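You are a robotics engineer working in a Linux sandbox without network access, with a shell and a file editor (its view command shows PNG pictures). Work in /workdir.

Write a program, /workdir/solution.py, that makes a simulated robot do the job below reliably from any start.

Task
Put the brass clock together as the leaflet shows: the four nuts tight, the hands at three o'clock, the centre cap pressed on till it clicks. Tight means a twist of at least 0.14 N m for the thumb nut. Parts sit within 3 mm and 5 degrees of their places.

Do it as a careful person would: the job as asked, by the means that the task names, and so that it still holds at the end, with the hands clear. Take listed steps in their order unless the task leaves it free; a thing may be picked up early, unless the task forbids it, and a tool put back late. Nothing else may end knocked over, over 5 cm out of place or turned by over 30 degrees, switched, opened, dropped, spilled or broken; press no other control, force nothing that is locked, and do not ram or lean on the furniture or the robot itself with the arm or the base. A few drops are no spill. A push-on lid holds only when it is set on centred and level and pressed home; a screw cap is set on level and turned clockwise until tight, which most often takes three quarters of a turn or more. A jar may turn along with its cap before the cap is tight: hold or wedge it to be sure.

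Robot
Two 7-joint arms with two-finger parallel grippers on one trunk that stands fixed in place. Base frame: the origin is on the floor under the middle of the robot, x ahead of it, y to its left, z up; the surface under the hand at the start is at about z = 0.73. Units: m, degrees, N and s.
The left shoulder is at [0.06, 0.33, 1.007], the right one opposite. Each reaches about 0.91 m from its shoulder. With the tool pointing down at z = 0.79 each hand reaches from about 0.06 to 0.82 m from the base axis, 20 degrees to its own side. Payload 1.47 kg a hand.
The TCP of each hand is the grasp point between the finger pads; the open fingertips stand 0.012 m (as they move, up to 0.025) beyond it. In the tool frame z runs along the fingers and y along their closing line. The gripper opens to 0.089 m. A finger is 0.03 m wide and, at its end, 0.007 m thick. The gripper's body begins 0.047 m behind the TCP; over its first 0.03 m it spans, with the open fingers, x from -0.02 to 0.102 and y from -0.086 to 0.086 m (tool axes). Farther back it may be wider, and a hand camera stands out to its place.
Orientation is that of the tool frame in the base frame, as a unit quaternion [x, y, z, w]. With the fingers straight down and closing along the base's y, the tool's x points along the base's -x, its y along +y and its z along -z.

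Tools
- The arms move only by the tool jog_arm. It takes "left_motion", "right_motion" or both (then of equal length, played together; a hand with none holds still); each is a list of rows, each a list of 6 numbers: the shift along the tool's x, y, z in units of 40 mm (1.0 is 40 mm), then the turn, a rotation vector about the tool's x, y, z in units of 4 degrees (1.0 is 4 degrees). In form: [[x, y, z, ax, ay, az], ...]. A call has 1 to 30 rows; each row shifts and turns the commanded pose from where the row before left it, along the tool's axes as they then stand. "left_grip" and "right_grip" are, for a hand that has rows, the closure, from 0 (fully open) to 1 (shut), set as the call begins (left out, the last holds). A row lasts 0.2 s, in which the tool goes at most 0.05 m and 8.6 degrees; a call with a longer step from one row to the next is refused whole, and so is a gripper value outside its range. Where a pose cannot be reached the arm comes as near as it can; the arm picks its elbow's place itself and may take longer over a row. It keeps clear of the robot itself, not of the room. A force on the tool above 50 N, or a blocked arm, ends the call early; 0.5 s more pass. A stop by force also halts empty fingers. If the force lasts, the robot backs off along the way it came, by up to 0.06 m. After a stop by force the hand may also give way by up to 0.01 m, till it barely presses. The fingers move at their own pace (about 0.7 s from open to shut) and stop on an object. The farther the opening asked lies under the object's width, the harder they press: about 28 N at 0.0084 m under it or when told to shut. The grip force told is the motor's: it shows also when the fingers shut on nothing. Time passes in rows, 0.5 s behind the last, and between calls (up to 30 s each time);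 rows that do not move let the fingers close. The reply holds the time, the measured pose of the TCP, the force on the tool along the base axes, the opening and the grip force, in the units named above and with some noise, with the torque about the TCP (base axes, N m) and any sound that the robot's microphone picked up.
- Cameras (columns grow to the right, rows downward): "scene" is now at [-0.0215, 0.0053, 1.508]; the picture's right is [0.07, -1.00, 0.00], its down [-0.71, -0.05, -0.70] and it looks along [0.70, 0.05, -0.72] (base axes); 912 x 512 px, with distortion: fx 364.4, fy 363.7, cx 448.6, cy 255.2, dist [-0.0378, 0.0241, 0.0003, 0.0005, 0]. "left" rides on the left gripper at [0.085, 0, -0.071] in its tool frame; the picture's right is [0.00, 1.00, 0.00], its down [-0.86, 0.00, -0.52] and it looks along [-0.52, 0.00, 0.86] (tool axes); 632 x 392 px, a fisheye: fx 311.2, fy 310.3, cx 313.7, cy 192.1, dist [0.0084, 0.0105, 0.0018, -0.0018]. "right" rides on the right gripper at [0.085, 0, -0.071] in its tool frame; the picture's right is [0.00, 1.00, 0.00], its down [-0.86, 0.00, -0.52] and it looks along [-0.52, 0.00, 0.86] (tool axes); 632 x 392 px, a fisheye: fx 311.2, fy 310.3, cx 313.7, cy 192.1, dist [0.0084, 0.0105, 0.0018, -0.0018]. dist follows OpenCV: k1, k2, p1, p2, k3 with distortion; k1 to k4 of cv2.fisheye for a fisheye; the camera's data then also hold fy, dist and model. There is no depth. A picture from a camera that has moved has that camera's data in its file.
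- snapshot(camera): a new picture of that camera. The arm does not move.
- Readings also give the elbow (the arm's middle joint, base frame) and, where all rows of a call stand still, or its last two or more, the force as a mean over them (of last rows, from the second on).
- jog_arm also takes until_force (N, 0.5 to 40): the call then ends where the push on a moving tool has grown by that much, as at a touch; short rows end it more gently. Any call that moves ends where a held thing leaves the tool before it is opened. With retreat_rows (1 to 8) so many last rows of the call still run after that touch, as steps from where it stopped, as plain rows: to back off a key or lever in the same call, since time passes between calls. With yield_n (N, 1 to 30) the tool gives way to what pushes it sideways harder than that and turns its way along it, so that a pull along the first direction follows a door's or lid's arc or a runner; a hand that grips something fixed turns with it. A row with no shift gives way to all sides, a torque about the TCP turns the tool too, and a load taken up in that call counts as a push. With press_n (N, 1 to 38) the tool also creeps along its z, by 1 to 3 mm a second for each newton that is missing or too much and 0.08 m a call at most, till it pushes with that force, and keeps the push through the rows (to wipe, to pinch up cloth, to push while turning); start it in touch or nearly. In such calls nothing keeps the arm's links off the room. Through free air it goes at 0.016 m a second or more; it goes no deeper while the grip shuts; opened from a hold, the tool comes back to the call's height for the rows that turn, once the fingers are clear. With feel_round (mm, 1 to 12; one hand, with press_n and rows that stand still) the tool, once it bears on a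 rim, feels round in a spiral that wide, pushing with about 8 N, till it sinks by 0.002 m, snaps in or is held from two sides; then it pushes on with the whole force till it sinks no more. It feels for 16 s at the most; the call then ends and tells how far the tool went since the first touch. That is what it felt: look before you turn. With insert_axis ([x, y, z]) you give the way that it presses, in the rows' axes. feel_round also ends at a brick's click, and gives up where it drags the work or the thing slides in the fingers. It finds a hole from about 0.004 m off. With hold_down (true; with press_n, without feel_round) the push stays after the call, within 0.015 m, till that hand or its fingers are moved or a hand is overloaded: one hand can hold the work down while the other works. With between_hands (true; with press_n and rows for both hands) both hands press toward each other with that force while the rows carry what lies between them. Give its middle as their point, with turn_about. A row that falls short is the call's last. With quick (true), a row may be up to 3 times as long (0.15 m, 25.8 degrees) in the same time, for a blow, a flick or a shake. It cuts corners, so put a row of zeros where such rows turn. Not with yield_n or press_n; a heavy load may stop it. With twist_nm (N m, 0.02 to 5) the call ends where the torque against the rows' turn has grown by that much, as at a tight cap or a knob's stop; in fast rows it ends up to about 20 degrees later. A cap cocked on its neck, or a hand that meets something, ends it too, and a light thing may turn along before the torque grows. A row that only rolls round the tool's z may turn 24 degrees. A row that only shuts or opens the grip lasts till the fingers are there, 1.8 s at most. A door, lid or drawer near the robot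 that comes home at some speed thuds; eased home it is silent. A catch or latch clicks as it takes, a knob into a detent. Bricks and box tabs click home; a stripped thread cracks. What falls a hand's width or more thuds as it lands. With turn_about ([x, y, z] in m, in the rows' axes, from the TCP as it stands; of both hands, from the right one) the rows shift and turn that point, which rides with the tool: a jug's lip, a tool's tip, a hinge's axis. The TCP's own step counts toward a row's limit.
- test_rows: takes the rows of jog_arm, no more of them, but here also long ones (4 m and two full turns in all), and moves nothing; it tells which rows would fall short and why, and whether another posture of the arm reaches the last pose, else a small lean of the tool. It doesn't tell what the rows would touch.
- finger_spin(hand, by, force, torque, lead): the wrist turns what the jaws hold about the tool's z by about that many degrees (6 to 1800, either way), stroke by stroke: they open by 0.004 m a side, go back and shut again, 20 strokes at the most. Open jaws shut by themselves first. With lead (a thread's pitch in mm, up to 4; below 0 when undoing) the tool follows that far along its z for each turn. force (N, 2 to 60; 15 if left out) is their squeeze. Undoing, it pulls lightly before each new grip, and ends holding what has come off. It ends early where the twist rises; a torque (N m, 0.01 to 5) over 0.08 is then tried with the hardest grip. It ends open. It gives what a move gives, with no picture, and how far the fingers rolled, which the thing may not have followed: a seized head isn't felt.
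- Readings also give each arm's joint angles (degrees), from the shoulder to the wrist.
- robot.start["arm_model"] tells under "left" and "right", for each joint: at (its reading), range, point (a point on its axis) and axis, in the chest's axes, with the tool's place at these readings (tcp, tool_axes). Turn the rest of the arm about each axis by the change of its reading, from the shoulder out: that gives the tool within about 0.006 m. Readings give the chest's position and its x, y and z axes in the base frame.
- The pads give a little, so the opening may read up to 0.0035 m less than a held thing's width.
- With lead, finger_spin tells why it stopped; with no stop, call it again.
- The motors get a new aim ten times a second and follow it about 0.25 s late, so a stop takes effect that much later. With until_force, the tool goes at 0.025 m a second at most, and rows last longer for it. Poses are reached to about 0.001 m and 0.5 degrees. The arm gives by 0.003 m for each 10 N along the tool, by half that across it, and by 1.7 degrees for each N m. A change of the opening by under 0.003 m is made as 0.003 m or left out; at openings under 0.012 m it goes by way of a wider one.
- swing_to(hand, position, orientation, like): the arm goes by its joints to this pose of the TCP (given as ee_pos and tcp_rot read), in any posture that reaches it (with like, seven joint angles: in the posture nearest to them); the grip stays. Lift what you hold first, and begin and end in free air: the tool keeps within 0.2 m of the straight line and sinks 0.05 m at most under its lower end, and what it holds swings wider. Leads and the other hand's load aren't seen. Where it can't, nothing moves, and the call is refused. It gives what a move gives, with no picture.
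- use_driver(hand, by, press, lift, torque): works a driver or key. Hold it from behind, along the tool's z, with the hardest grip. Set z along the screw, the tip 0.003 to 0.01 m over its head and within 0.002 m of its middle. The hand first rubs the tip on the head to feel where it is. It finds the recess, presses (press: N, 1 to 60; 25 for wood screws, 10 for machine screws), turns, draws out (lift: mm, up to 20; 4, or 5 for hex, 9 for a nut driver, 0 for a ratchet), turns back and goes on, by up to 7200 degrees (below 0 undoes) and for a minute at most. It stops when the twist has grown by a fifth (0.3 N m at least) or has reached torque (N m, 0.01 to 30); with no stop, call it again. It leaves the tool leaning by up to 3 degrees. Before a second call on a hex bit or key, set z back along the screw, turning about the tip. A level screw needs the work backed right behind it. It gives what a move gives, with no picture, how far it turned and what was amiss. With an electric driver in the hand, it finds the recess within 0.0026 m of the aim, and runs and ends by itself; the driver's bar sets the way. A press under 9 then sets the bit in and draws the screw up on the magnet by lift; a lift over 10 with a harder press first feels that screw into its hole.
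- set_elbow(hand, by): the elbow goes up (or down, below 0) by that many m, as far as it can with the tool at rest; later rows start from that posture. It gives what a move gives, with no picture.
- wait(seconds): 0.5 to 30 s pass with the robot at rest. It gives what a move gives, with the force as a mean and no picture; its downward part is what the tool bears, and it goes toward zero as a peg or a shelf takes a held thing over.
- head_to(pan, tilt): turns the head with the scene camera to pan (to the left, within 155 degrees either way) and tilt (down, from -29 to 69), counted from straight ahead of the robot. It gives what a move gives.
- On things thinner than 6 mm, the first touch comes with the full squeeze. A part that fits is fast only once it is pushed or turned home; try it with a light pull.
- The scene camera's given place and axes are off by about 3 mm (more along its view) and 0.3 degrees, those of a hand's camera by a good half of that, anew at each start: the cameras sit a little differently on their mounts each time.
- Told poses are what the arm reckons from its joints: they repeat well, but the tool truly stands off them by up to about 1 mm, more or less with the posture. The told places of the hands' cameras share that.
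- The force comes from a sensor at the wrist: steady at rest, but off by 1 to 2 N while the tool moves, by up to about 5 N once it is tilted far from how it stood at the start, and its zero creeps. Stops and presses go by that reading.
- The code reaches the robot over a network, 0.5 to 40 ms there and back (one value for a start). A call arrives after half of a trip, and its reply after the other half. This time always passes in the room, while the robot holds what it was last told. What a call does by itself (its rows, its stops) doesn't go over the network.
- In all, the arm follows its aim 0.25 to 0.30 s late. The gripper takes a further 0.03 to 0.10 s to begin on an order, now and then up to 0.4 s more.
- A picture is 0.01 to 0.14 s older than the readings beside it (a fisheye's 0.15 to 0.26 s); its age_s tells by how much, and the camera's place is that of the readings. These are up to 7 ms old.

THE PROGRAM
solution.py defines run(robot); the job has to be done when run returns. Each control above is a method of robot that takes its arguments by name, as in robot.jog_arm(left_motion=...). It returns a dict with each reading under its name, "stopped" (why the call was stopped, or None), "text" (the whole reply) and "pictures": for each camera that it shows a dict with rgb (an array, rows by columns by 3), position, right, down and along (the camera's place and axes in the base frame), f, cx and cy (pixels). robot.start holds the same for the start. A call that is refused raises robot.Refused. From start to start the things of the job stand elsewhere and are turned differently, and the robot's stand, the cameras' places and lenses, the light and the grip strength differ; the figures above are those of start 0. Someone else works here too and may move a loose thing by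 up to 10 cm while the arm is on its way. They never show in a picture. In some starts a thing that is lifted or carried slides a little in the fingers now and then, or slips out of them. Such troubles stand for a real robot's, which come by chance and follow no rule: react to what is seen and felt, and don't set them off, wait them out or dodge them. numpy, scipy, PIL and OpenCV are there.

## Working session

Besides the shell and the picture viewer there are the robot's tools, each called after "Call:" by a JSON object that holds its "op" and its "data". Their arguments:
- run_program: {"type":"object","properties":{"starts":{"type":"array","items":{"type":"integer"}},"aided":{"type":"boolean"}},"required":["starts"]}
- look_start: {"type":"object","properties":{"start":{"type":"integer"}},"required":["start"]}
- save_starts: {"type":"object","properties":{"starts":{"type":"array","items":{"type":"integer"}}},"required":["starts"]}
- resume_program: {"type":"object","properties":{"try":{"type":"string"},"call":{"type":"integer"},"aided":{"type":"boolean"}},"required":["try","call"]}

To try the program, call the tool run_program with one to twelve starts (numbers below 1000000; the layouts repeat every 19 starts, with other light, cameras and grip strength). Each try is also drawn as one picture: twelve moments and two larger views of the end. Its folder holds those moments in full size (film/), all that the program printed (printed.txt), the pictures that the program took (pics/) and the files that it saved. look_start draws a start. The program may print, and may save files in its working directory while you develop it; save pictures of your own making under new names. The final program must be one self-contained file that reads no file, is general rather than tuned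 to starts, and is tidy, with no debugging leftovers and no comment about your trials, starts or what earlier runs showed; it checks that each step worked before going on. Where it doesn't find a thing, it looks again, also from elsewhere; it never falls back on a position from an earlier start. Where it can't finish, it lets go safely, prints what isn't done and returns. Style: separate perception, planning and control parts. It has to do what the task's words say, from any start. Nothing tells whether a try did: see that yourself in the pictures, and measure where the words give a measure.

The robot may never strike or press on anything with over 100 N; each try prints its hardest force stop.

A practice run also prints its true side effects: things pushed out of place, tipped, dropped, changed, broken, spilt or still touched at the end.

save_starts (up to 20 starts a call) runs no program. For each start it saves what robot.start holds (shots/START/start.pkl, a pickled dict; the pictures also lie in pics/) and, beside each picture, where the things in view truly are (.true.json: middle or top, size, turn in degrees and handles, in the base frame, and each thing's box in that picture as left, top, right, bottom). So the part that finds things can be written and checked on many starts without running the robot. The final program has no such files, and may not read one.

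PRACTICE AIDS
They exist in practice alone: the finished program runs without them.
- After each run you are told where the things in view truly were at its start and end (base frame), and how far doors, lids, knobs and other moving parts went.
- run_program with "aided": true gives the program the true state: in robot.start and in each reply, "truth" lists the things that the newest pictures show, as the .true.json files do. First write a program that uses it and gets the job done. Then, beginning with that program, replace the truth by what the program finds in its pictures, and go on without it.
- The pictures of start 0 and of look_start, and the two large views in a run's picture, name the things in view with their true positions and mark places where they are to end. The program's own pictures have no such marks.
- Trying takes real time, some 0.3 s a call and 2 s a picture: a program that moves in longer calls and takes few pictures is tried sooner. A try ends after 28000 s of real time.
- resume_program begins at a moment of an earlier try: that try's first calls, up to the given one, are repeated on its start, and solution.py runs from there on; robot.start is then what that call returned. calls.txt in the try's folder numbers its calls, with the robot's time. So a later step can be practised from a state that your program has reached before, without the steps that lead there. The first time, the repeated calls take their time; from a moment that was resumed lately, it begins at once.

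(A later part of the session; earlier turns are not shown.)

```bash
cd /workdir && cat dev/src/c_kit.py
```

```text
# =============================================================================
# The kit.  The clock's frame: on the back plate's face at the centre pin,
# x toward twelve o'clock.  A part's frame: under its middle.
# =============================================================================

TABLE_Z = 730.0
JAW_ROOM = 7.0                    # by this much the jaws open wider than a part
TRAY_HEIGHT, BACK_HEIGHT, STAND_HEIGHT = 14.0, 16.0, 18.0

BARREL_PIN, MEDIUM_PIN, ESCAPE_PIN, ANCHOR_PIN = (-30.9, 17.55), (12.4, -29.9), (33.6, -9.6), (42.9, 22.0)
WHEEL_PINS = (BARREL_PIN, MEDIUM_PIN, ESCAPE_PIN, ANCHOR_PIN)
STUDS = ((62.0, 58.0), (62.0, -58.0), (-62.0, 58.0), (-62.0, -58.0))
DIAL_FEET = ((44.6, 4.0), (-15.2, 41.6), (-15.2, -41.4))
PIN_TIP, STUD_TIP, CENTRE_SHOULDER, CENTRE_TIP = 48.0, 56.0, 82.0, 90.0
THREAD_LENGTH, THREAD_PITCH = 6.4, 1.0

BACK_PLATE = Shape(
    Slab(union(oblong(0, 0, 75, 70, 10), disc(72.5, 0, 17)), 95, -6, 0, "top", 4.0),
    *(round_mark(radius, 0, *pin, kind=GOLD_LINE)
      for radius, pin in ((29.7, BARREL_PIN), (26.7, (0, 0)), (23.8, MEDIUM_PIN), (17.2, ESCAPE_PIN))),
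    Rod(2.75, 0, CENTRE_SHOULDER, show="sides"), Rod(1.4, CENTRE_SHOULDER, CENTRE_TIP),
    *(Rod(2.05, 0, PIN_TIP - 3, *pin, show="sides") for pin in WHEEL_PINS),
    *(solid for stud in STUDS for solid in (Rod(2.65, 0, 47, *stud, show="sides"), Rod(2.9, 47, 53, *stud, show=""),
                                            Rod(2.1, 53, STUD_TIP, *stud, show="top"))))


def arbor(bore, *solids, bare_from):
    """A wheel on its steel tube."""
    return Shape(Rod(4.55, 0, bare_from, show=""), Rod(4.55, bare_from, 44.9), round_mark(bore, 44.9), *solids)


def numerals(z):
    """The dial's hour ticks and the strokes of its numerals."""
    letters = {"I": [(0, 0)], "V": [(-2, 0), (2, 0)], "X": [(-2, 2), (2, -2)]}
    lines = []
    for hour, word in enumerate("XII I II III IIII V VI VII VIII IX X XI".split()):
        widths = np.array([2.45 if letter == "I" else 4.5 for letter in word])
        middles = np.cumsum(widths) - widths / 2 - widths.sum() / 2
        strokes = [stroke([50.2, 0, z], [52.6, 0, z], 2)]
        strokes += [stroke([48.1, -middle - top, z], [38.6, -middle - foot, z], 4)
                    for letter, middle in zip(word, middles) for top, foot in letters[letter]]
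        lines.append(Edges.joined(strokes).placed(upright(0, 0, 0, -30 * hour)))
    return Drawing(Edges.joined(lines))


def clock_hand(blade, length):
    return Shape(Rod(6.65, 0, 7.5, show="top"), round_mark(3.2, 7.5), Slab(blade, length + 3, 0.4, 1.8, spacing=1.5))


BARREL = arbor(2.3, Rod(29.3, 3.8, 6.5, show="outline"), Rod(24.25, 6.5, 18.8, show="top"), bare_from=18.8)
LARGE_WHEEL = arbor(3.1, Slab(ring(21.5, 26.4), 30, 23, 24.8), Rod(7, 22, 25, show=""),
                    Rod(5.8, 3, 8, show=""), bare_from=25)
MEDIUM_WHEEL = arbor(2.3, Slab(ring(18.55, 23.4), 30, 28.8, 31), Rod(7, 28.5, 31.4, show=""),
                     Rod(6.3, 21.5, 27, show=""), bare_from=31.4)
ESCAPE_WHEEL = arbor(2.3, Slab(ring(11.8, 17.15), 22, 8.8, 12), Rod(6, 28, 33, show=""), bare_from=33)
ANCHOR = arbor(2.3, Slab(union(disc(0, 0, 6.2), disc(-12, 0, 5.75),
                               *(bar((3.2, 0), (11, 14.45 * side), 4.3) for side in (-1, 1)),
                               *(bar((11, 14.45 * side), (21.6, 19.4 * side), 4.3) for side in (-1, 1))),
                         30, 9.2, 12.2, spacing=1.5), bare_from=12.2)
HOUR_WHEEL = Shape(Rod(15.3, 3.7, 5.4, show="outline"), Rod(6.05, 0, 15.7), round_mark(3.15, 15.7))
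PILLAR = Shape(Rod(7.85, 0, 4, show="outline"), Rod(5.6, 4, 42.5, show=""), Rod(7.1, 18, 28, show="sides"),
               Rod(8, 42.5, 45.9, show="top"), round_mark(3.1, 45.9))
NUT = Shape(Rod(6, 0, 3, show=""), Rod(10.25, 3, 12.7, show="top foot"), round_mark(3.1, 12.7))
HOUR_HAND = clock_hand(union(bar((0, 0), (25, 0), 2.5), kite(27.2, 5, 9.8, 4.8)), 38)
MINUTE_HAND = clock_hand(bar((0, 0), (48.4, 0), 2.1), 50)
CAP = Shape(Rod(6.9, 0, 11, show="top foot sides"))
CAP_HEIGHT = 13.0

FRONT_PLATE = Shape(
    Slab(cut(union(ring(38.7, 49.9), disc(0, 0, 11.05), disc(76, 0, 11.9), bar((45, 0), (76, 0), 9.5),
                   *(union(disc(x, y, 10.9), bar((0, 0), (x, y), 11.05), bar((0, 0), (x / 2, y / 2), 11.9))
                     for x, y in STUDS),
                   *(disc(*pin, 8.6) for pin in WHEEL_PINS), disc(26, -24, 10)),
             disc(0, 0, 3.4), *(disc(*stud, 3.2) for stud in STUDS), *(disc(*pin, 2.65) for pin in WHEEL_PINS),
             *(disc(*foot, 2.2) for foot in DIAL_FEET)),
         95, 0.3, 3),
    Rod(6.3, 3, 8, -16, -15, show=""))
DIAL = Shape(Slab(ring(34.8, 54.3), 60, 15.9, 17.5), numerals(17.5), *(Rod(2.5, 0, 15.9, *foot, show="") for foot in DIAL_FEET))

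WHEEL_SLOTS = ((-48.5, 87), (-48.5, 0.3), (44, 90), (44, -5), (44, -90), (-48.5, -79.5))
PILLAR_SLOTS = tuple((28, 112.5 - 45 * i) for i in range(4))
NUT_SLOTS = tuple((-30, 112.5 - 45 * i) for i in range(4))
HAND_SLOTS = ((-6.5, -71), (-6.5, -112))


def tray(half_x, half_y, pegs):
    return Shape(Slab(oblong(0, 0, half_x, half_y), half_y + 5, -TRAY_HEIGHT, 0, "top", 5.0),
                 *(Rod(2, 0, 11, *peg, show="") for peg in pegs))


WHEEL_TRAY = tray(85, 125, WHEEL_SLOTS)
FITTINGS_TRAY = tray(55, 135, PILLAR_SLOTS + HAND_SLOTS)
STAND = Shape(Slab(oblong(0, 0, 55, 60), 65, -STAND_HEIGHT, -8, "", 5.0))


@dataclass
class Grip:
    """Where the jaws may take a part, in its frame."""
    width: float
    height: float                 # of the middle of the band that is held
    depth: float                  # of the fingers' lowest corner under that
    spots: tuple = tuple((0.0, 0.0, yaw) for yaw in range(-180, 180, 15))
    leans: tuple = (0, 6, 12, 18, 24, 30)
    deeper: tuple = ()            # more depth for the first of the leans


@dataclass(eq=False)
class Thing:
    """Something on the bench.  It rides on its carrier: a tray, the clock, an arm, or None for the table."""
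    name: str
    shape: Shape
    carrier: object = None
    place: np.ndarray = None      # its pose in the carrier's frame
    keyed: bool = False           # whether its turn about the upright matters
    grip: Grip = None
    seat: np.ndarray = None       # its pose in the finished clock
    gates: tuple = ()             # heights over the seat at which it meets a pin's end or a hole
    handle: Grip = None           # where it is led, to turn it on its pin
    base: float = 0.0             # the height of its frame when it stands on the table
    core: float = 0.0             # how far round its middle it hides the table
    fallen: bool = False          # whether it has fallen over and is yet to be stood up
    origin: tuple = None          # the carrier and place that it was last taken from
    girth: float = 0.0            # its width where the jaws then took it
    clarity: float = 0.0          # the support with which it was then seen in them
    misses: list = field(default_factory=list)      # where it has since been sought in vain

    @property
    def pose(self):
        return self.place if self.carrier is None else self.carrier.pose @ self.place

    @property
    def release_opening(self):
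        """How wide the jaws open to leave it; a fallen part may have been taken under its wheel."""
        return (2 * self.shape.radius if self.fallen else self.grip.width) + JAW_ROOM

    def is_held_by(self, opening):
        """Whether jaws that stand this wide can be holding it."""
        return 0.7 * self.girth < opening < self.girth + 4

    def put(self, pose, carrier=None):
        self.carrier, self.place = carrier, squared_up(pose if carrier is None else inverse(carrier.pose) @ pose)


class Bench:
    """What is known of the things on the table."""

    def __init__(self):
        def loose(name, shape, base=0.0, **more):
            return Thing(name, shape, None, upright(0, 0, TABLE_Z + base), base=base, **more)

        def wheel(name, shape, slot, pin, band, gates=(PIN_TIP,)):
            return Thing(name, shape, self.wheel_tray, upright(*slot, 0), False, Grip(9, *band), upright(*pin, 0), gates)

        def hand(name, shape, slot, height, yaw, blade):
            return Thing(name, shape, self.fittings_tray, upright(*slot, 0), True, Grip(14, 5, 3.2, ((0, 0, 0), (0, 0, 180))),
                         upright(0, 0, height, yaw), on_centre(height), Grip(blade, 1.1, 1.6, ((33, 0, 0), (33, 0, 180)), (0,)))

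        def on_centre(height):
            return CENTRE_TIP - height, CENTRE_SHOULDER - height

        self.wheel_tray = loose("wheel tray", WHEEL_TRAY, TRAY_HEIGHT, keyed=True, core=70)
        self.fittings_tray = loose("fittings tray", FITTINGS_TRAY, TRAY_HEIGHT, keyed=True, core=45)
        self.trays = [self.wheel_tray, self.fittings_tray]
        self.stand = loose("stand", STAND, STAND_HEIGHT, keyed=True)
        self.clock = loose("back plate", BACK_PLATE, BACK_HEIGHT, keyed=True, grip=Grip(5, 70, 12), core=42)
        self.anchor = Thing("anchor", ANCHOR, self.wheel_tray, upright(*WHEEL_SLOTS[0], 0, -90), True, Grip(9, 35, 10),
                            upright(*ANCHOR_PIN, 0, bearing(np.subtract(ESCAPE_PIN, ANCHOR_PIN))), (PIN_TIP,),
                            Grip(9, 40, 5, leans=(0, 12)))
        self.wheels = [self.anchor,
                       wheel("escape wheel", ESCAPE_WHEEL, WHEEL_SLOTS[1], ESCAPE_PIN, (40, 5)),
                       wheel("barrel", BARREL, WHEEL_SLOTS[2], BARREL_PIN, (34, 11)),
                       wheel("large wheel", LARGE_WHEEL, WHEEL_SLOTS[3], (0, 0), (36, 8.5), on_centre(0)),
                       wheel("medium wheel", MEDIUM_WHEEL, WHEEL_SLOTS[4], MEDIUM_PIN, (39.5, 6))]
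        self.pillars = [Thing(f"pillar {i + 1}", PILLAR, self.fittings_tray, upright(*PILLAR_SLOTS[i], 0), False,
                              Grip(15.4, 38, 14), upright(*stud, 0), (STUD_TIP, 49)) for i, stud in enumerate(STUDS)]
        spoke = bearing(STUDS[0])
        self.front = Thing("front plate", FRONT_PLATE, None, self.stand.pose, True,
                           Grip(11.6, 1.5, 4.5, ((*16.8 * heading(spoke)[:2], spoke),), (25, 29, 33)),
                           upright(0, 0, 46), (*on_centre(46), STUD_TIP - 46, 6, PIN_TIP - 46))
        self.nuts = [Thing(f"nut {i + 1}", NUT, self.fittings_tray, upright(*NUT_SLOTS[i], 0), False, Grip(22, 8.3, 4),
                           upright(*stud, 49), (THREAD_LENGTH + 2, THREAD_LENGTH)) for i, stud in enumerate(STUDS)]
        rim = tuple((*43.2 * heading(at)[:2], at + side) for at in range(0, 360, 15) for side in (-90, 90))
        self.dial = loose("dial", DIAL, keyed=True, grip=Grip(21.4, 16.7, 4.5, rim, (0, 6, 12, 24, 30, 36), (0, 2.5, 5.2)),
                          seat=upright(0, 0, 44.5), gates=(4.5,))
        self.hour_wheel = Thing("hour wheel", HOUR_WHEEL, self.wheel_tray, upright(*WHEEL_SLOTS[5], 0), False,
                                Grip(12, 11.5, 4.8), upright(0, 0, 49), on_centre(49))
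        self.hands = [hand("hour hand", HOUR_HAND, HAND_SLOTS[0], 65, -90, 9.7),
                      hand("minute hand", MINUTE_HAND, HAND_SLOTS[1], 73, 0, 2.1)]
        self.cap = loose("cap", CAP, grip=Grip(14, 6.5, 4), seat=upright(0, 0, 81), gates=on_centre(81)[:1])
        self.parts = [*self.wheels, *self.pillars, self.front, *self.nuts, self.dial, self.hour_wheel,
                      *self.hands, self.cap]
        self.things = [*self.trays, self.clock, self.stand, *self.parts]
        self.tops = [*self.trays, self.clock]
        self.may_topple = [*self.wheels, *self.pillars, self.hour_wheel, *self.hands]
        self.table = None

    def seat_of(self, part):
        return self.clock.pose @ part.seat

    def riders(self, carrier):
        return [thing for thing in self.things if thing.carrier is carrier]

    def level_at(self, points):
        """The height of the table, tray or back plate under the points."""
        return np.max([np.where(top.shape.solids[0].figure(apply(inverse(top.pose), points)) < 0, TABLE_Z + top.base, TABLE_Z)
                       for top in self.tops], axis=0)

    def fitted(self, but=()):
        """(shape, pose) of the parts on the clock."""
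        return [(part.shape, part.pose) for part in self.riders(self.clock) if part not in but]

    def surroundings(self, thing):
        """(shape, pose) of the things that may hide a piece of this one."""
        return self.near(thing.pose[:3, 3], thing.shape.radius + 40, but=[thing, thing.carrier, self.stand])

    def near(self, point, radius, but=()):
        """(shape, pose) of the things that come within the radius of the point, seen from above."""
        return [(thing.shape, thing.pose) for thing in self.things
                if thing not in but and norm(thing.pose[:2, 3] - point[:2]) < radius + thing.shape.radius]


# -----------------------------------------------------------------------------
# The gripper, in the tool's frame
# -----------------------------------------------------------------------------

FULL_OPENING = 88.9
PAD_WIDTH = 30.0


def fingertip(opening):
    """How far the fingertips stand beyond the TCP."""
    return float(np.interp(opening, [0, 10, 16, 22, 31, 44.5, 65, 89], [24.5, 25.4, 25.4, 25.2, 24.9, 23.9, 20.3, 12.5]))


def gripper_boxes(opening):
    """Boxes, as rows of lowest and highest corner, that hold the gripper."""
    inner, tip = opening / 2, fingertip(opening)
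    finger = [[[-15, inner, tip - 40], [15, inner + 7, tip]],
              [[-8, inner + 7, tip - 40], [8, inner + 13, tip - 9]],
              [[-14, inner + 3, tip - 54], [14, inner + 20, tip - 38]],
              [[-14, min(inner + 4, 22), -47], [14, inner + 20, tip - 54]],
              [[-8, inner + 20, tip - 62], [8, inner + 34, tip - 46]],
              [[-8, inner + 20, -78], [8, min(inner + 54, 87), tip - 55]]]
    mirrored = [[[x0, -y1, z0], [x1, -y0, z1]] for (x0, y0, z0), (x1, y1, z1) in finger]
    body = [[[-22, -54, -75], [26, 54, -46]], [[-58, -54, -200], [36, 54, -72]], [[-60, -60, -330], [60, 60, -200]]]
    camera = [[[60, -25, -120], [103, 25, -50]]]
    return np.array(finger + mirrored + body + camera, float)


def overhang(tool):
    """How far the gripper reaches below the TCP."""
    return -float((gripper_boxes(16) * tool[2, :3]).min(1).sum(1).min())


def clearance(tool, opening, points):
    """The least distance, up to 8, from the gripper to the points."""
    (low, high), local = gripper_boxes(opening).swapaxes(0, 1), apply(inverse(tool), points)
    local = local[np.all((local > low.min(0) - 8) & (local < high.max(0) + 8), axis=1), None]
    return float(norm(np.maximum(np.maximum(low - local, local - high), 0)).min(initial=8))
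```

```bash
cd /workdir && cat dev/src/d_perception.py
```

```text
# =============================================================================
# Perception
# =============================================================================

BENCH_MIDDLE, BENCH_RADIUS = np.array([700.0, 20.0]), 560.0


def told_pose(picture):
    axes = Rotation.from_matrix(np.c_[picture["right"], picture["down"], picture["along"]]).as_matrix()
    return frame(axes, 1000 * np.array(picture["position"]))


class View:
    """A hand camera's picture.  `mount` is the camera's told pose on the tool; `fix` corrects it."""

    def __init__(self, picture, tool, mount, fix, opening):
        self.tool, self.told, self.fix, self.opening = tool, tool @ mount, fix, opening
        self.rgb, self.load = picture["rgb"], None
        self.focal = np.array([picture["f"], picture["fy"]])
        self.middle = np.array([picture["cx"], picture["cy"]])
        self.distortion = np.r_[np.array(picture["dist"])[::-1], 1.0]
        self.boxes = gripper_boxes(opening)[:12]
        self.smooth = cv2.GaussianBlur(self.rgb.astype(np.float32), (0, 0), 0.6)
        self.smooth *= 110 / max(np.percentile(self.smooth[::4, ::4].mean(2), 75), 20)
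        red, green, blue = cv2.split(np.log(self.smooth + 12))
        self.cues = cv2.merge([(red + green + blue) / 3, 1.5 * (red - green), red - blue])

    @property
    def pose(self):
        return self.told @ self.fix

    @property
    def eye(self):
        return self.pose[:3, 3]

    def shadeless(self):
        """The view with its gleams and shadows toned down."""
        view, colours = copy(self), self.smooth + 12
        view.smooth = colours * (122 / colours.mean(2, keepdims=True)) ** 0.6
        view.cues, view.load = self.cues * np.float32([0.4, 1, 1]), None
        return view

    def project(self, points):
        local = apply(inverse(self.pose), points)
        off_axis = np.maximum(norm(local[..., :2]), 1e-9)
        angle = np.arctan2(off_axis, local[..., 2])
        scale = angle * np.polyval(self.distortion, angle ** 2) / off_axis
        return local[..., :2] * scale[..., None] * self.focal + self.middle

    def shows(self, points, margin=0.8):
        """Which points lie in the picture and not behind the hand's own fingers."""
        pixels = self.project(points)
        inside = np.all((pixels > 5) & (pixels < np.array(self.rgb.shape[1::-1]) - 6), axis=-1)
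        inside &= norm(pixels - self.middle) < 325
        eye = apply(inverse(self.tool), self.eye)
        span = apply(inverse(self.tool), points) - eye
        span = np.where(np.abs(span) < 1e-6, 1e-6, span)
        for low, high in self.boxes:
            first, second = (low - margin - eye) / span, (high + margin - eye) / span
            enter, leave = np.minimum(first, second).max(-1), np.maximum(first, second).min(-1)
            inside &= (enter > leave) | (enter > 1)
        return inside


def sample(image, pixels):
    pixels = pixels.astype(np.float32)
    return cv2.remap(image, pixels[..., 0], pixels[..., 1], cv2.INTER_CUBIC, borderMode=cv2.BORDER_REPLICATE)


def visible_edges(view, shape, pose, others=()):
    """The shape's edges that the view shows, past the fingers and the other (shape, pose) pairs."""
    edges = shape.edges(apply(inverse(pose), view.eye)).placed(pose)
    edges = edges.only(view.shows(edges.points))
    if view.load is not None and view.load[0] is not shape:
        others = [*others, (view.load[0], view.tool @ view.load[1])]
    for other, other_pose in others:
        back = inverse(other_pose)
        edges = edges.only(~other.hides(apply(back, edges.points), apply(back, view.eye), 1.2))
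    return edges


@dataclass
class Matches:
    """For each model point: its edge's normal in the picture and how far along it a real edge lies."""
    pixels: np.ndarray
    normal: np.ndarray
    offset: np.ndarray
    strength: np.ndarray
    found: np.ndarray


def match_edges(view, edges, reach):
    pixels = view.project(edges.points)
    along = view.project(edges.points + 0.1 * edges.along) - pixels
    along /= np.maximum(norm(along), 1e-9)[:, None]
    normal = np.c_[along[:, 1], -along[:, 0]]
    if not len(pixels):
        return Matches(pixels, normal, np.zeros(0), np.zeros(0), np.zeros(0, bool))
    steps = np.arange(-reach - 2, reach + 2.01, 0.25)
    line = pixels[:, None] + steps[:, None] * normal[:, None]
    profile = sum(sample(view.smooth, line + side * along[:, None]) for side in (-0.9, 0, 0.9)) / 3
    change = norm(profile[:, 9:-3] - profile[:, 3:-9])
    gold = profile[..., 0] + profile[..., 1] - profile[..., 2]
    ridge = 2 * gold[:, 6:-6] - gold[:, :-12] - gold[:, 12:]
    response, steps = np.where(edges.kind[:, None] == STEP, change, edges.kind[:, None] * ridge), steps[6:-6]
    before, peak, after = response[:, :-2], response[:, 1:-1], response[:, 2:]
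    nearness = np.exp(-0.5 * (steps[1:-1] / (0.7 * reach)) ** 2)
    merit = np.where((peak >= before) & (peak > after), np.sqrt(np.maximum(peak, 0)) * nearness, 0)
    pick = np.arange(len(pixels)), merit.argmax(1)
    bend = np.minimum(before[pick] - 2 * peak[pick] + after[pick], -1e-6)
    offset = steps[1:-1][pick[1]] + 0.125 * np.clip((before[pick] - after[pick]) / bend, -1, 1)
    return Matches(pixels, normal, offset, peak[pick], (merit[pick] > 0) & (peak[pick] > 7))


@dataclass
class Fit:
    """A pose, the share of the model's visible edges that the pictures bear out, and their number."""
    pose: np.ndarray
    support: float
    count: int


def support_of(shape, pose, views, others=()):
    matches = [match_edges(view, visible_edges(view, shape, pose, others), 2.0) for view in views]
    good = np.concatenate([m.found & (np.abs(m.offset) < 0.9) for m in matches])
    return Fit(pose, float(good.sum() / max(len(good), 25)), len(good))


def edge_weights(matches, reach):
    return (matches.found * np.clip(matches.strength / 30, 0.2, 1)
            / (1 + (matches.offset / (0.6 * reach - 0.4)) ** 2) ** 2)


def refine(shape, pose, views, freedom, others=(), about=None, reaches=(4, 2.5, 1.5)):
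    """Fits the shape's edges to the views.

    `freedom` tells how far (three shifts, three turns, in the frame `about`)
    the true pose is likely to lie from the given one.
    """
    prior = squared_up(pose)
    about = prior if about is None else squared_up(about)
    step, stiffness = np.zeros(6), np.diag(1 / np.maximum(freedom, 1e-3) ** 2)
    for reach in reaches:
        pose, seen = nudged(prior, step, about), []
        probes = [nudged(prior, step + probe, about) for probe in 0.01 * np.eye(6)]
        for view in views:
            own = visible_edges(view, shape, pose, others).placed(inverse(pose))
            pixels = view.project(apply(pose, own.points))
            seen.append((view, own, np.stack([view.project(apply(probe, own.points)) - pixels for probe in probes], 1) / 0.01))
        for _ in range(5):
            normal_matrix, pull = stiffness.copy(), -stiffness @ step
            for view, own, motion in seen:
                matches = match_edges(view, own.placed(nudged(prior, step, about)), reach)
                slopes, weights = np.sum(motion * matches.normal[:, None], 2), edge_weights(matches, reach) / 0.7 ** 2
                normal_matrix += slopes.T @ (weights[:, None] * slopes)
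                pull += slopes.T @ (weights * matches.offset)
            change = np.linalg.solve(normal_matrix, pull)
            step = step + change
            if np.abs(change).max() < 0.015 * reach:
                break
    return support_of(shape, nudged(prior, step, about), views, others)


def direction_map(views, centre, z, ticks):
    """The pictures' edges as they would lie on a level plane: doubled direction, strength up to 1."""
    points = np.stack(np.meshgrid(centre[0] + ticks, centre[1] + ticks, [z], indexing="ij"), -1)[:, :, 0]
    cell = ticks[1] - ticks[0]
    total, weights = np.zeros(points.shape[:2], np.complex64), np.full(points.shape[:2], 1e-9, np.float32)
    for view in views:
        distance = norm(points[::4, ::4] - view.eye)
        weight = view.shows(points[::4, ::4], 2.0) * (200 / distance) ** 4
        if not weight.any():
            continue
        blur = max(0.5, 0.5 * cell * view.focal[0] / distance.min())
        cues = sample(cv2.GaussianBlur(view.cues, (0, 0), blur), view.project(points))
        cues = cv2.GaussianBlur(cues, (0, 0), 0.7)
        slope = np.gradient(cues, axis=0) + 1j * np.gradient(cues, axis=1)
        direction = (slope * slope).sum(2)
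        weight = cv2.resize(weight.astype(np.float32), total.shape)
        total += weight * direction / (np.abs(direction) + 0.035 ** 2)
        weights += weight
    return total / weights


def search(shape, stances, views, centre, span, cell, allowed=None, layer=1.0):
    """Slides the shape over the pictures in each of the stances, which are poses about `centre`.

    Gives the best pose for each, with its score from 0 to 1; the highest first.
    """
    eye = min((view.eye for view in views), key=lambda eye: norm(eye - centre))
    radius = int(max(norm(apply(stance, shape.cloud)[:, :2]).max() for stance in stances) / cell) + 3
    half = int(span / cell) + 1
    size = cv2.getOptimalDFTSize(2 * (radius + half) + 1)
    ticks = (np.arange(size) - radius - half) * cell
    shifts = np.stack(np.meshgrid(*[ticks[radius:radius + 2 * half + 1]] * 2, [0.0], indexing="ij"), -1)[:, :, 0]
    barred = norm(shifts) > span + cell
    if allowed is not None:
        barred |= ~allowed(centre + shifts)
    if barred.all():
        return [(upright(*centre), -1.0)]
    spectra, found = {}, []
    for pose in (shifted(stance, centre) for stance in stances):
        edges = shape.edges(apply(inverse(pose), eye)).placed(pose)
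        edges = edges.only((np.abs(edges.along[:, 2]) < 0.97) & (edges.kind == STEP))
        cells = np.round((edges.points[:, :2] - centre[:2]) / cell).astype(int) + radius
        wanted = np.exp(2j * np.angle(np.cross(edges.along, eye - edges.points) @ [1, 1j, 0]))
        levels, total = layer * np.round(edges.points[:, 2] / layer), 0
        for level in np.unique(levels):
            if level not in spectra:
                spectra[level] = fft.fft2(direction_map(views, centre, level, ticks))
            stencil = np.zeros((size, size), np.complex64)
            np.add.at(stencil, tuple(cells[levels == level].T), wanted[levels == level])
            total = total + spectra[level] * np.conj(fft.fft2(stencil))
        scores = np.where(barred, -1, fft.ifft2(total).real[:2 * half + 1, :2 * half + 1] / len(levels))
        peak = np.unravel_index(scores.argmax(), scores.shape)
        found.append((shifted(pose, shifts[peak]), float(scores[peak])))
    return sorted(found, key=lambda entry: -entry[1])


def calibrate(views, thing):
    """The correction of the camera's told pose that makes several views of one level thing agree."""
    def unpack(values):
        return frame(turn(values[3:6]), values[:3]), upright(*values[6:8], thing.pose[2, 3], values[8])

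    def errors(values):
        fix, pose = unpack(values)
        misses = [values[:3] / 2.0, values[3:6] / 0.2]
        for view, own, matches in seen:
            view.fix = fix
            moved = np.sum((view.project(apply(pose, own)) - matches.pixels) * matches.normal, 1)
            misses.append((moved - matches.offset) * np.sqrt(edge_weights(matches, reach)) / 0.7)
        return np.concatenate(misses)

    poses = [refine(thing.shape, sight(thing, view, 15).pose, [view], [3, 3, 3, 0.3, 0.3, 1]).pose for view in views]
    values = np.r_[np.zeros(6), poses[0][:2, 3], yaw_of(poses[0])]
    for reach in (2, 2, 1.5, 1.5):
        seen = []
        for view, pose in zip(views, poses):
            edges = visible_edges(view, thing.shape, pose)
            seen.append((view, apply(inverse(pose), edges.points), match_edges(view, edges, reach)))
        values = least_squares(errors, values, max_nfev=6).x
        fix, pose = unpack(values)
        poses = [pose] * len(views)
        for view in views:
            view.fix = fix
    return fix, [support_of(thing.shape, pose, [view]) for view in views]


def read_dial(view, pose):
    """The dial's pose, turned till its numerals lie on the dark strokes in the picture."""
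    light = view.cues[..., 0]
    darkness = np.clip(cv2.morphologyEx(light, cv2.MORPH_BLACKHAT, np.ones((5, 5))), 0, 0.5)
    strokes = DIAL.edges(1e4 * UP)
    poses = [pose @ upright(0, 0, 0, yaw) for yaw in np.arange(0, 360, 0.75)]
    points = np.array([apply(turned, strokes.points[strokes.kind == DARK_LINE]) for turned in poses])
    seen = view.shows(points)
    return poses[np.argmax((sample(darkness, view.project(points)) * seen).sum(1) / (seen.sum(1) + 1))]


def level_freedom(thing, height=0.7):
    return np.array([4, 4, height, 0, 0, 4 * thing.keyed])


def sight(thing, view, span, others=()):
    """Looks in one close view for a thing near where it is thought to be."""
    expected = thing.pose
    if thing.fallen:
        return refine(thing.shape.lying, expected, [view.shadeless()], [2, 2, 0.2, 0.2, 0.2, 3], others,
                      upright(*thing.shape.middle(expected)), (3, 2, 1.5))
    unmoved = refine(thing.shape, expected, [view], level_freedom(thing, 0.3), others)
    cell = max(0.5, span / 60, thing.shape.radius / 90)
    yaws = [yaw_of(expected)]
    if thing.keyed and thing.shape is not DIAL:
        step = np.degrees(1.5 * cell / thing.shape.radius)
        yaws = yaws + np.arange(-1, 1.001, 1 / np.ceil(min(span, 60) / step)) * min(span, 60)
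    pose, _ = search(thing.shape, [upright(0, 0, 0, yaw) for yaw in yaws], [view], expected[:3, 3], span, cell)[0]
    if thing.shape is DIAL:
        pose = read_dial(view, refine(DIAL, pose, [view], [4, 4, 0.3, 0, 0, 0], others).pose)
    moved = refine(thing.shape, pose, [view], level_freedom(thing, 0.3), others)
    return moved if moved.support > unmoved.support + 0.05 else unmoved


def sight_turn(part, view, others):
    """Measures the turn of a part that sits on its pin."""
    fits = [refine(part.shape, part.pose @ upright(0, 0, 0, yaw), [view], [0.4, 0.4, 0.4, 0, 0, 4], others, reaches=(3, 1.5))
            for yaw in sorted(range(-48, 49, 4), key=abs)]
    return max(fits, key=lambda fit: round(fit.support, 1))


def sight_in_jaws(part, view):
    """The pose of a held part, which may have slid down, swung between the pads or turned on its own axis."""
    def fit_from(aside, sunk, swing, twist=0):
        start = nudged(expected @ upright(0, 0, 0, twist), [aside, 0, -sunk, 0, swing, 0], pads)
        return refine(part.shape, start, [view], [1.5 if wide else 0.3, 0.3, 2, 0.5, 3, part.keyed], about=pads, reaches=(3, 1.5))

    def change_of(fit):
        return inverse(pads) @ fit.pose @ inverse(expected) @ pads

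    def merit(fit):
        change = change_of(fit)
        return fit.support - abs(change[0, 3]) / 40 - abs(change[2, 3]) / 200 - norm(turn_vector(change) / [150, 150, 500])

    pads, expected = upright(*apply(view.tool, [0, 0, 18]), bearing(view.tool[:3, 0])), view.tool @ part.place
    wide = part.shape.radius > 52
    fits = [fit_from(0, 0, 0)]
    if fits[0].support < 0.85 * part.clarity:
        fits += [fit_from(*start) for start in product((0, -4, 4) if wide else (0,), range(-3, 16, 3), (0, -8, 8))]
        if part.handle is not None:
            fits += [fit_from(0, sunk, 0, twist) for sunk in (0, 3) for twist in range(-40, 41, 5)]
    best, unmoved = max(fits, key=merit), support_of(part.shape, expected, [view])
    change = change_of(best)
    note("  hold", "%.2f" % best.support, "unmoved %.2f ref %.2f" % (unmoved.support, part.clarity), best.count, change[:3, 3], turn_vector(change))  #dev
    slid = norm(change[:3, 3]) > 1.3 or norm(turn_vector(change)) * min(part.shape.radius + part.shape.top, 90) > 120
    return best if slid and best.support > unmoved.support + 0.1 else unmoved


def sight_on_seat(part, view, others):
    """Measures how a part sits that has been set on its pin: its height above all."""
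    fits = [refine(part.shape, shifted(part.pose, rise * UP), [view], [0.3, 0.3, 3, 0, 0, 4 * part.keyed], others)
            for rise in (0, *part.gates)]
    return max(fits, key=lambda fit: fit.support + 0.1 * (fit is fits[0]))


def locate(thing, riders, views, centre, span, allowed):
    """Looks for a loose thing, at any turn, on the level of `centre` and within `span` of it."""
    cell = 3.0 if thing.shape.radius > 52 else 1.0
    by_outline = thing.keyed and thing.shape is not DIAL
    yaws = np.arange(-180, 180, np.degrees(1.7 * cell / thing.shape.radius)) if by_outline else [0.0]
    pose, score = search(thing.shape, [upright(0, 0, 0, yaw) for yaw in yaws], views, centre, span, cell, allowed)[0]
    if score <= 0:
        return Fit(pose, 0.0, 0)
    cloud = apply(pose, thing.shape.cloud)
    view = max(views, key=lambda view: view.shows(cloud).mean() / norm(view.eye - pose[:3, 3]))
    if thing.shape is DIAL:
        pose = read_dial(view, refine(DIAL, pose, [view], [4, 4, 0.3, 0, 0, 0]).pose)
    best, best_merit = None, -1.0
    for yaw in (0, 90, 180, 270) if by_outline else (0,):
        turned = pose @ upright(0, 0, 0, yaw)
        others = [(rider.shape, turned @ rider.place) for rider in riders]
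        fit = refine(thing.shape, turned, [view], level_freedom(thing, 0.3), others, reaches=(6, 3, 2))
        loads = [refine(rider.shape, fit.pose @ rider.place, [view], [1.5, 1.5, 0, 0, 0, 0], reaches=(2.5,)).support
                 for rider in riders]
        merit = fit.support + sum(loads) / max(len(loads), 1)
        if merit > best_merit:
            best, best_merit = fit, merit
    return best


def refine_fallen(part, pose, views, others, reaches=(3, 2, 1.5)):
    about = pose @ upright(0, 0, part.shape.top / 2)
    return refine(part.shape.lying, pose, views, [3, 3, 3, 8, 8, 15 * part.keyed], others, about, reaches)


def locate_fallen(part, views, centre, span, allowed, others):
    """Looks for a part that lies at any tilt on the level of `centre`, within `span` of it.  Gives the likely fits."""
    tilts = part.shape.stable_tilts() if part.keyed else [turn([0, tilt, 0]) for tilt in range(0, 181, 15)]
    stances = [part.shape.resting(turn(yaw * UP) @ tilt) for tilt in tilts for yaw in range(0, 360, 10)]
    kinds, fits = Counter(), []
    for pose, score in search(part.shape.lying, stances, views, centre, span, 1.5, allowed, 3.0):
        kind = (*np.round(part.shape.middle(pose)[:2] / 25), round(tilt_of(pose) / 15))
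        kinds[kind] += 1
        if kinds[kind] <= 2 and len(fits) < 30 and score > 0:
            fits.append(refine_fallen(part, pose, views, others, (5, 3, 2, 1.5)))
    return [fit for fit in fits if tilt_of(fit.pose) < 160 or part.shape.top < part.shape.radius + 5]


def likeliest_fallen(part, fits, views, others):
    """The best of the fits, once the first few have been tried again from round about."""
    def merit(fit):
        return fit.support * min(1.0, 2 * fit.count / most)

    most = max(1, *(fit.count for fit in fits))
    starts = [shifted(fit.pose, 2.5 * heading(angle)) for fit in sorted(fits, key=merit)[-3:] for angle in range(0, 360, 60)]
    return max(fits + [refine_fallen(part, start, views, others) for start in starts], key=merit)


class TableTop:
    """The table as the views show it, by its tint."""
    CELL = 4.0

    def __init__(self, views):
        ticks = np.arange(-BENCH_RADIUS, BENCH_RADIUS, self.CELL)
        points = np.stack(np.meshgrid(BENCH_MIDDLE[0] + ticks, BENCH_MIDDLE[1] + ticks, [TABLE_Z], indexing="ij"), -1)[:, :, 0]
        middle = norm((points[..., :2] - BENCH_MIDDLE) / [170, 500]) < 1
        bare = np.zeros(middle.shape, np.uint8)
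        for view in views:
            seen = view.shows(points, 3.0)
            redness = sample(cv2.GaussianBlur(view.cues[..., 1], (0, 0), 1.5), view.project(points))
            green, wood = np.percentile(redness[seen & middle], [25, 85])
            bare |= seen & (redness < green + 0.28 * (wood - green))
        bare = cv2.morphologyEx(bare, cv2.MORPH_OPEN, np.ones((3, 3)))
        outline = max(cv2.findContours(bare, cv2.RETR_EXTERNAL, cv2.CHAIN_APPROX_SIMPLE)[0], key=cv2.contourArea)
        top = cv2.fillConvexPoly(np.zeros_like(bare), cv2.convexHull(outline), 1)
        self.maps = [cv2.distanceTransform(np.pad(area, 1), cv2.DIST_L2, 5)[1:-1, 1:-1] * self.CELL
                     for area in (top, top & bare, top & ~bare)]

    def look_up(self, which, points):
        cells = np.round((points[..., :2] - BENCH_MIDDLE + BENCH_RADIUS) / self.CELL).astype(int)
        cells = np.clip(cells, 0, len(self.maps[which]) - 1)
        return self.maps[which][cells[..., 0], cells[..., 1]]

    def from_edge(self, points):
        """How far the points lie inside the table's edge."""
        return self.look_up(0, points)

    def room(self, points):
        """How far round the points the table is bare."""
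        return self.look_up(1, points)

    def cover(self, points):
        """How far round the points the table is covered."""
        return self.look_up(2, points)


def free_places(table, sought, taken, tray=None):
    """A test for the points, on the table or on a tray, where the thing sought may stand clear of the points taken."""
    covered = cKDTree(np.concatenate([np.zeros((1, 2)), *taken]))

    def allowed(points):
        if tray is None:
            free = (table.from_edge(points) > 4) & (table.cover(points) >= sought.core)
        else:
            free = tray.shape.solids[0].figure(apply(inverse(tray.pose), points)) < 0
        free[free] = covered.query(points[free][:, :2], distance_upper_bound=8)[0] > 7
        return free
    return allowed
```

```bash
cd /workdir && cat dev/src/e_planning.py
```

```text
# =============================================================================
# Planning
# =============================================================================

SHOULDERS = {"left": np.array([60.0, 330.0, 1007.0]), "right": np.array([60.0, -330.0, 1007.0])}
SAFE_Z = TABLE_Z + BACK_HEIGHT + CENTRE_TIP + 16      # nothing on the bench stands this high
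LEAN_LIMITS = (-45, 65)                               # between these the wrist turns a fallen part
CAMERA_AT = np.array([85.0, 0.0, -70.5])


def tool_axes(yaw, lean=0.0):
    """Fingers down, the camera's side toward `yaw`, the fingertips leaning that way."""
    return turn([0, 0, yaw]) @ turn([0, -lean, 0]) @ np.diag([1.0, -1.0, -1.0])


def lean_of(tool):
    return float(np.degrees(np.arctan2(tool[2, 0], -tool[2, 2])))


def spare_reach(side, tool):
    """How much farther the arm could stretch with the tool at this pose."""
    axis = tool[:3, 2]
    flange = tool[:3, 3] - 247 * axis - SHOULDERS[side]
    along = flange @ axis
    return 640 - float(np.hypot(along, norm(flange - along * axis) - 76))


def upright_reach(side, point):
    """The spare reach of that arm with an upright tool over the point."""
    return spare_reach(side, frame(tool_axes(0), [*point[:2], SAFE_Z + 35]))


def within_reach(side, tool):
    """The pose, drawn toward that arm's shoulder as far as the arm needs."""
    inward = -heading(bearing(tool[:3, 3] - SHOULDERS[side]))
    return next((pose for pose in (shifted(tool, step * inward) for step in range(0, 150, 3)) if spare_reach(side, pose) > 0), tool)


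def best_placed(point):
    """The arm that reaches the point most easily."""
    return max(SHOULDERS, key=lambda side: upright_reach(side, point))


def wrist_roll(side, tool):
    return wrap(bearing(tool[:3, 0]) - bearing(tool[:3, 3] - SHOULDERS[side]))


def grasp_pose(grip, spot, lean):
    """The tool's pose in the part's frame, with the pads' section through the held band centred on the spot."""
    x, y, yaw = spot
    axes, depth = tool_axes(yaw, lean), grip.depth + dict(zip(grip.leans, grip.deeper)).get(lean, 0.0)
    slope = np.tan(np.radians(lean))
    ahead = min(depth / max(slope, 1e-6), PAD_WIDTH * np.hypot(1, slope) - depth * slope)
    corner = np.array([x, y, grip.height - depth]) - heading(yaw) * (ahead - depth * slope) / 2
    return frame(axes, corner + axes[:, 0] * PAD_WIDTH / 2 - axes[:, 2] * fingertip(grip.width))


def travel_height(tool, load=None):
    """The TCP's height at which the gripper and a held (shape, pose on the tool) pass over everything."""
    hanging = 0.0 if load is None else -float((apply(load[1], load[0].cloud) @ tool[2, :3]).min())
    return SAFE_Z + max(overhang(tool), hanging)


def viewing_pose(axes, point, height, off_fingers=17.0):
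    """The tool pose at that height whose camera sees the point that many degrees off the fingers' direction."""
    ray = axes @ [-np.sin(np.radians(off_fingers)), 0, np.cos(np.radians(off_fingers))]
    camera = axes @ CAMERA_AT
    return frame(axes, point - ray * (point[2] - height - camera[2]) / ray[2] - camera)


def crowding(tool, opening, surroundings):
    """A cost for how near the gripper comes to things on its way down to the pose; infinite if it would touch."""
    cost, lowest = 0.0, tool[2, 3] - overhang(tool)
    for shape, pose in surroundings:
        cloud = apply(pose, shape.cloud)
        cloud = cloud[cloud[:, 2] > lowest - 8]
        if len(cloud):
            swept = np.concatenate([cloud - rise * UP for rise in (0, 12, 24, 40)])
            nearest = clearance(tool, opening, swept[swept[:, 2] > lowest - 8])
            if nearest < 0.8:
                return np.inf
            cost += (8 - nearest) ** 2 / 8
    return cost


def stance_cost(side, tool, opening, surroundings, load=None):
    """The cost of bringing that arm's tool down to the pose."""
    raised = at_height(tool, max(tool[2, 3], travel_height(tool, load)))
    reach, roll = min(spare_reach(side, tool), spare_reach(side, raised)), abs(wrist_roll(side, tool))
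    if reach < 0 or roll > 140:
        return np.inf
    return max(0.0, 20 - reach) / 10 + roll / 30 + crowding(tool, opening, surroundings)


def plan_stance(tools, opening, surroundings):
    """The easiest (side, tool pose) among the poses, or None."""
    stances = [(side, tool) for side in SHOULDERS for tool in tools]
    costs = [stance_cost(side, tool, opening, surroundings) for side, tool in stances]
    return stances[np.argmin(costs)] if np.isfinite(min(costs)) else None


@dataclass
class Transfer:
    """How to take and carry a part."""
    side: str
    grasp: np.ndarray             # the tool's pose in the part's frame
    width: float                  # of the part between the pads
    opening: float                # of the jaws as they come down
    goal: np.ndarray = None       # the part's pose at the end


def plan_transfer(bench, part, goal, leans=None):
    """The cheapest way to carry the part to the goal, or None.  A round part may arrive at any turn."""
    def costs(side, pose, grasps):
        surroundings = bench.near(pose[:3, 3], 130, but=[part])
        return np.array([stance_cost(side, pose @ grasp, opening, surroundings, (part.shape, inverse(grasp)))
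                         for grasp in grasps])

    best, best_cost, opening = None, np.inf, part.grip.width + JAW_ROOM
    for lean in leans or part.grip.leans:
        grasps = [grasp_pose(part.grip, spot, lean) for spot in part.grip.spots]
        for side in SHOULDERS:
            if 0.6 * lean >= best_cost:
                break
            taking = costs(side, part.pose, grasps)
            setting = costs(side, goal, grasps) if np.isfinite(taking).any() else taking
            first, last = (np.argmin(taking + setting),) * 2 if part.keyed else (taking.argmin(), setting.argmin())
            cost = 0.6 * lean + taking[first] + setting[last]
            if cost < best_cost:
                end = goal @ grasps[last] @ inverse(grasps[first])
                best, best_cost = Transfer(side, grasps[first], part.grip.width, opening, end), cost
    return best


def righted(shape, grasp):
    """The most nearly upright pose, resting over the origin, to which the wrist can turn a part held by that grasp."""
    lean = lean_of(grasp)
    return shape.resting(turn((np.clip(lean, *LEAN_LIMITS) - lean) * grasp[:3, 1]))


def fallen_grasps(bench, part, width, low, high):
    """Yields (cost, grasp) for the ways to take a fallen part, with a level closing line, where it has that width."""
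    shape, tip, middle = part.shape, fingertip(width), part.shape.middle(part.pose)
    band = apply(part.pose, np.arange(low + 0.5, high)[:, None] * UP)
    wider = apply(part.pose, shape.cloud[norm(shape.cloud[:, :2]) > width / 2 + 1.6])
    yaws = bearing(part.pose[:3, 2]) + np.arange(0, 360, 180 if tilt_of(part.pose) < 170 else 20)
    for yaw, lean in product(yaws, range(LEAN_LIMITS[0], LEAN_LIMITS[1] + 1, 10)):
        axes = tool_axes(yaw, lean)
        below = overhang(frame(axes, 0))
        for point, across, depth in product(band[1::4], (-11, 0, 11), (3.5, 7, 12)):
            tool = frame(axes, point - axes @ [across, 0, tip - depth])
            grasp, held = inverse(part.pose) @ tool, apply(inverse(tool), band)
            overlap = np.sum((np.abs(held[:, 0]) < PAD_WIDTH / 2 - 2) & (held[:, 2] < tip - 2))
            if overlap < min(3, len(band)) or tool[2, 3] - below < bench.level_at(point) + 1.2:
                continue
            end, room = righted(shape, grasp), clearance(tool, width, wider)
            over_table = (end @ grasp)[2, 3] - overhang(end @ grasp)
            if room > 1.2 and over_table > -3:
                strain = (abs(lean - 10) + abs(lean_of(end @ grasp) - 10)) / 15 + norm(point - middle) / 10
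                yield tilt_of(end) / 2 + strain + max(0, 12 - overlap) + 2 * max(0, 3.5 - room) + 3 * max(0, 2 - over_table), grasp


def plan_pick_up(bench, part):
    """The cheapest way to take a fallen part, by its tube or across its rim, so that it can be stood up; or None."""
    shape, girths = part.shape, [(part.grip.width, 0, part.shape.top)]
    girths += [(2 * rod.radius, rod.low, rod.high) for rod in shape.solids
               if isinstance(rod, Rod) and rod.radius > max(shape.radius - 1, part.grip.width)]
    options = [(cost + extra, grasp, girth[0], opening) for girth in girths for cost, grasp in fallen_grasps(bench, part, *girth)
               for extra, opening in ((0, girth[0] + 10), (6, girth[0] + 5), (3, min(2 * shape.radius + 10, FULL_OPENING)))]
    best, best_cost, surroundings = None, np.inf, bench.near(part.pose[:3, 3], 330)
    for (cost, grasp, width, opening), side in product(sorted(options, key=lambda option: option[0]), SHOULDERS):
        if cost > best_cost:
            break
        cost += stance_cost(side, part.pose @ grasp, opening, surroundings, (shape, inverse(grasp)))
        if cost < best_cost:
            best, best_cost = Transfer(side, grasp, width, opening), cost
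    return best


def tool_for(part, goal):
    """The tool's pose that brings the held part to the goal.  A round part keeps its present turn."""
    return (goal if part.keyed else upright(*goal[:3, 3], yaw_of(part.pose))) @ inverse(part.place)


def descent(start, end, slow_at, fast=4.5):
    """Heights from start down to end, a millimetre apart near the given ones."""
    heights = [start]
    while heights[-1] > end + 0.05:
        room = min(heights[-1] - z - 2.5 if heights[-1] > z - 2.5 else np.inf for z in slow_at + [end])
        heights.append(max(end, heights[-1] - np.clip(room, 1.0, fast)))
    return heights[1:]


def footprint(thing):
    """Points that outline the thing from above."""
    return apply(thing.pose, thing.shape.cloud)[:, :2]


def clock_clearance(poses, obstacles):
    """The least distance from the back plate's outline, at any of the poses, to the obstacle points."""
    outline = BACK_PLATE.solids[0].figure
    return min(outline((obstacles - pose[:2, 3]) @ pose[:2, :2]).min() for pose in poses)


def between(start, end, step=8.0):
    """Upright poses along the straight way from one to the other."""
    swing = wrap(yaw_of(end) - yaw_of(start))
    shares = np.linspace(0, 1, int(max(gap(start, end), 1.7 * abs(swing)) / step) + 2)
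    return [upright(*(start[:3, 3] + share * (end - start)[:3, 3]), yaw_of(start) + share * swing) for share in shares]


def reach_shortage(clock):
    """How far the arms are from reaching every part of a clock there with an upright tool and room to spare."""
    studs = apply(clock, np.pad(STUDS, ((0, 0), (0, 1))))
    spares = [upright_reach(best_placed(stud), stud) for stud in studs]
    spares += [upright_reach(side, clock[:3, 3]) for side in SHOULDERS] + [upright_reach("right", studs[1])]
    return sum(max(0.0, 25 - value) + 10 * max(0.0, -value) for value in spares)


def plan_work_spot(bench):
    """Poses that lead the back plate to where the arms can work on it best."""
    start = bench.clock.pose
    obstacles = np.concatenate([footprint(thing) for thing in bench.things
                                if thing.carrier is None and thing not in (bench.clock, bench.cap)])
    obstacles = obstacles[norm(obstacles - (start[:2, 3] - [90, 0])) < 330]
    rim = BACK_PLATE.solids[0].rim
    squeeze = min(6.0, clock_clearance([start], obstacles) - 1)
    spots = []
    for x in np.arange(560, 760, 8.0):
        for y in np.arange(-100, 200, 8.0):
            for yaw in (-20, -10, 0, 10, 20):
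                spot = upright(x, y, start[2, 3], yaw)
                room = min(clock_clearance([spot], obstacles), bench.table.from_edge(apply(spot, rim)).min() + 5)
                if room > 8:
                    spots.append((reach_shortage(spot) + 2 * max(0.0, 20 - room) + abs(yaw) / 2 + gap(spot, start) / 20, spot))
    spots.sort(key=lambda entry: entry[0])
    for _, spot in spots[:150]:
        middle = between(start, spot)[len(between(start, spot)) // 2]
        for way in [[spot]] + [[shifted(middle, [0, aside, 0]), spot] for aside in (15, -15, 30, -30, 50, -50)]:
            poses = [pose for a, b in zip([start] + way, way) for pose in between(a, b)]
            if clock_clearance(poses, obstacles) > squeeze:
                return way
    return []


def plan_parking(bench, part, avoid, sides):
    """Bare spots on the table for the part, the best first: clear of the points to avoid, and in reach of one of those arms."""
    points = np.stack(np.meshgrid(np.arange(500, 800, 10.0), np.arange(-550, 600, 10.0), [TABLE_Z]), -1).reshape(-1, 3)
    taken = cKDTree(np.concatenate([avoid] + [footprint(thing) for thing in bench.things if thing is not part]))
    room = np.min([bench.table.room(points), bench.table.from_edge(points) - 12, taken.query(points[:, :2])[0]], axis=0)
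    room -= part.shape.radius
    for index in np.argsort(norm(points - part.pose[:3, 3]) + 20 * np.maximum(0, 30 - room)):
        if room[index] > 12 and max(upright_reach(side, points[index]) for side in sides) > 5:
            yield upright(*points[index], yaw_of(part.pose))


def plan_setting_down(bench, part, avoid):
    """The pose in which a held part is best set on the table, clear of the points to avoid; or None."""
    side, grasp = part.carrier.side, inverse(part.place)
    for spot in islice(plan_parking(bench, part, avoid, [side]), 0, 150, 5):
        goals = [upright(*spot[:3, 3], yaw) @ righted(part.shape, grasp) for yaw in range(-180, 180, 15)]
        surroundings = bench.near(spot[:3, 3], 330, but=[part])
        costs = [stance_cost(side, goal @ grasp, part.release_opening, surroundings, (part.shape, part.place)) for goal in goals]
        if min(costs) < 12:
            return goals[np.argmin(costs)]
    return None
```

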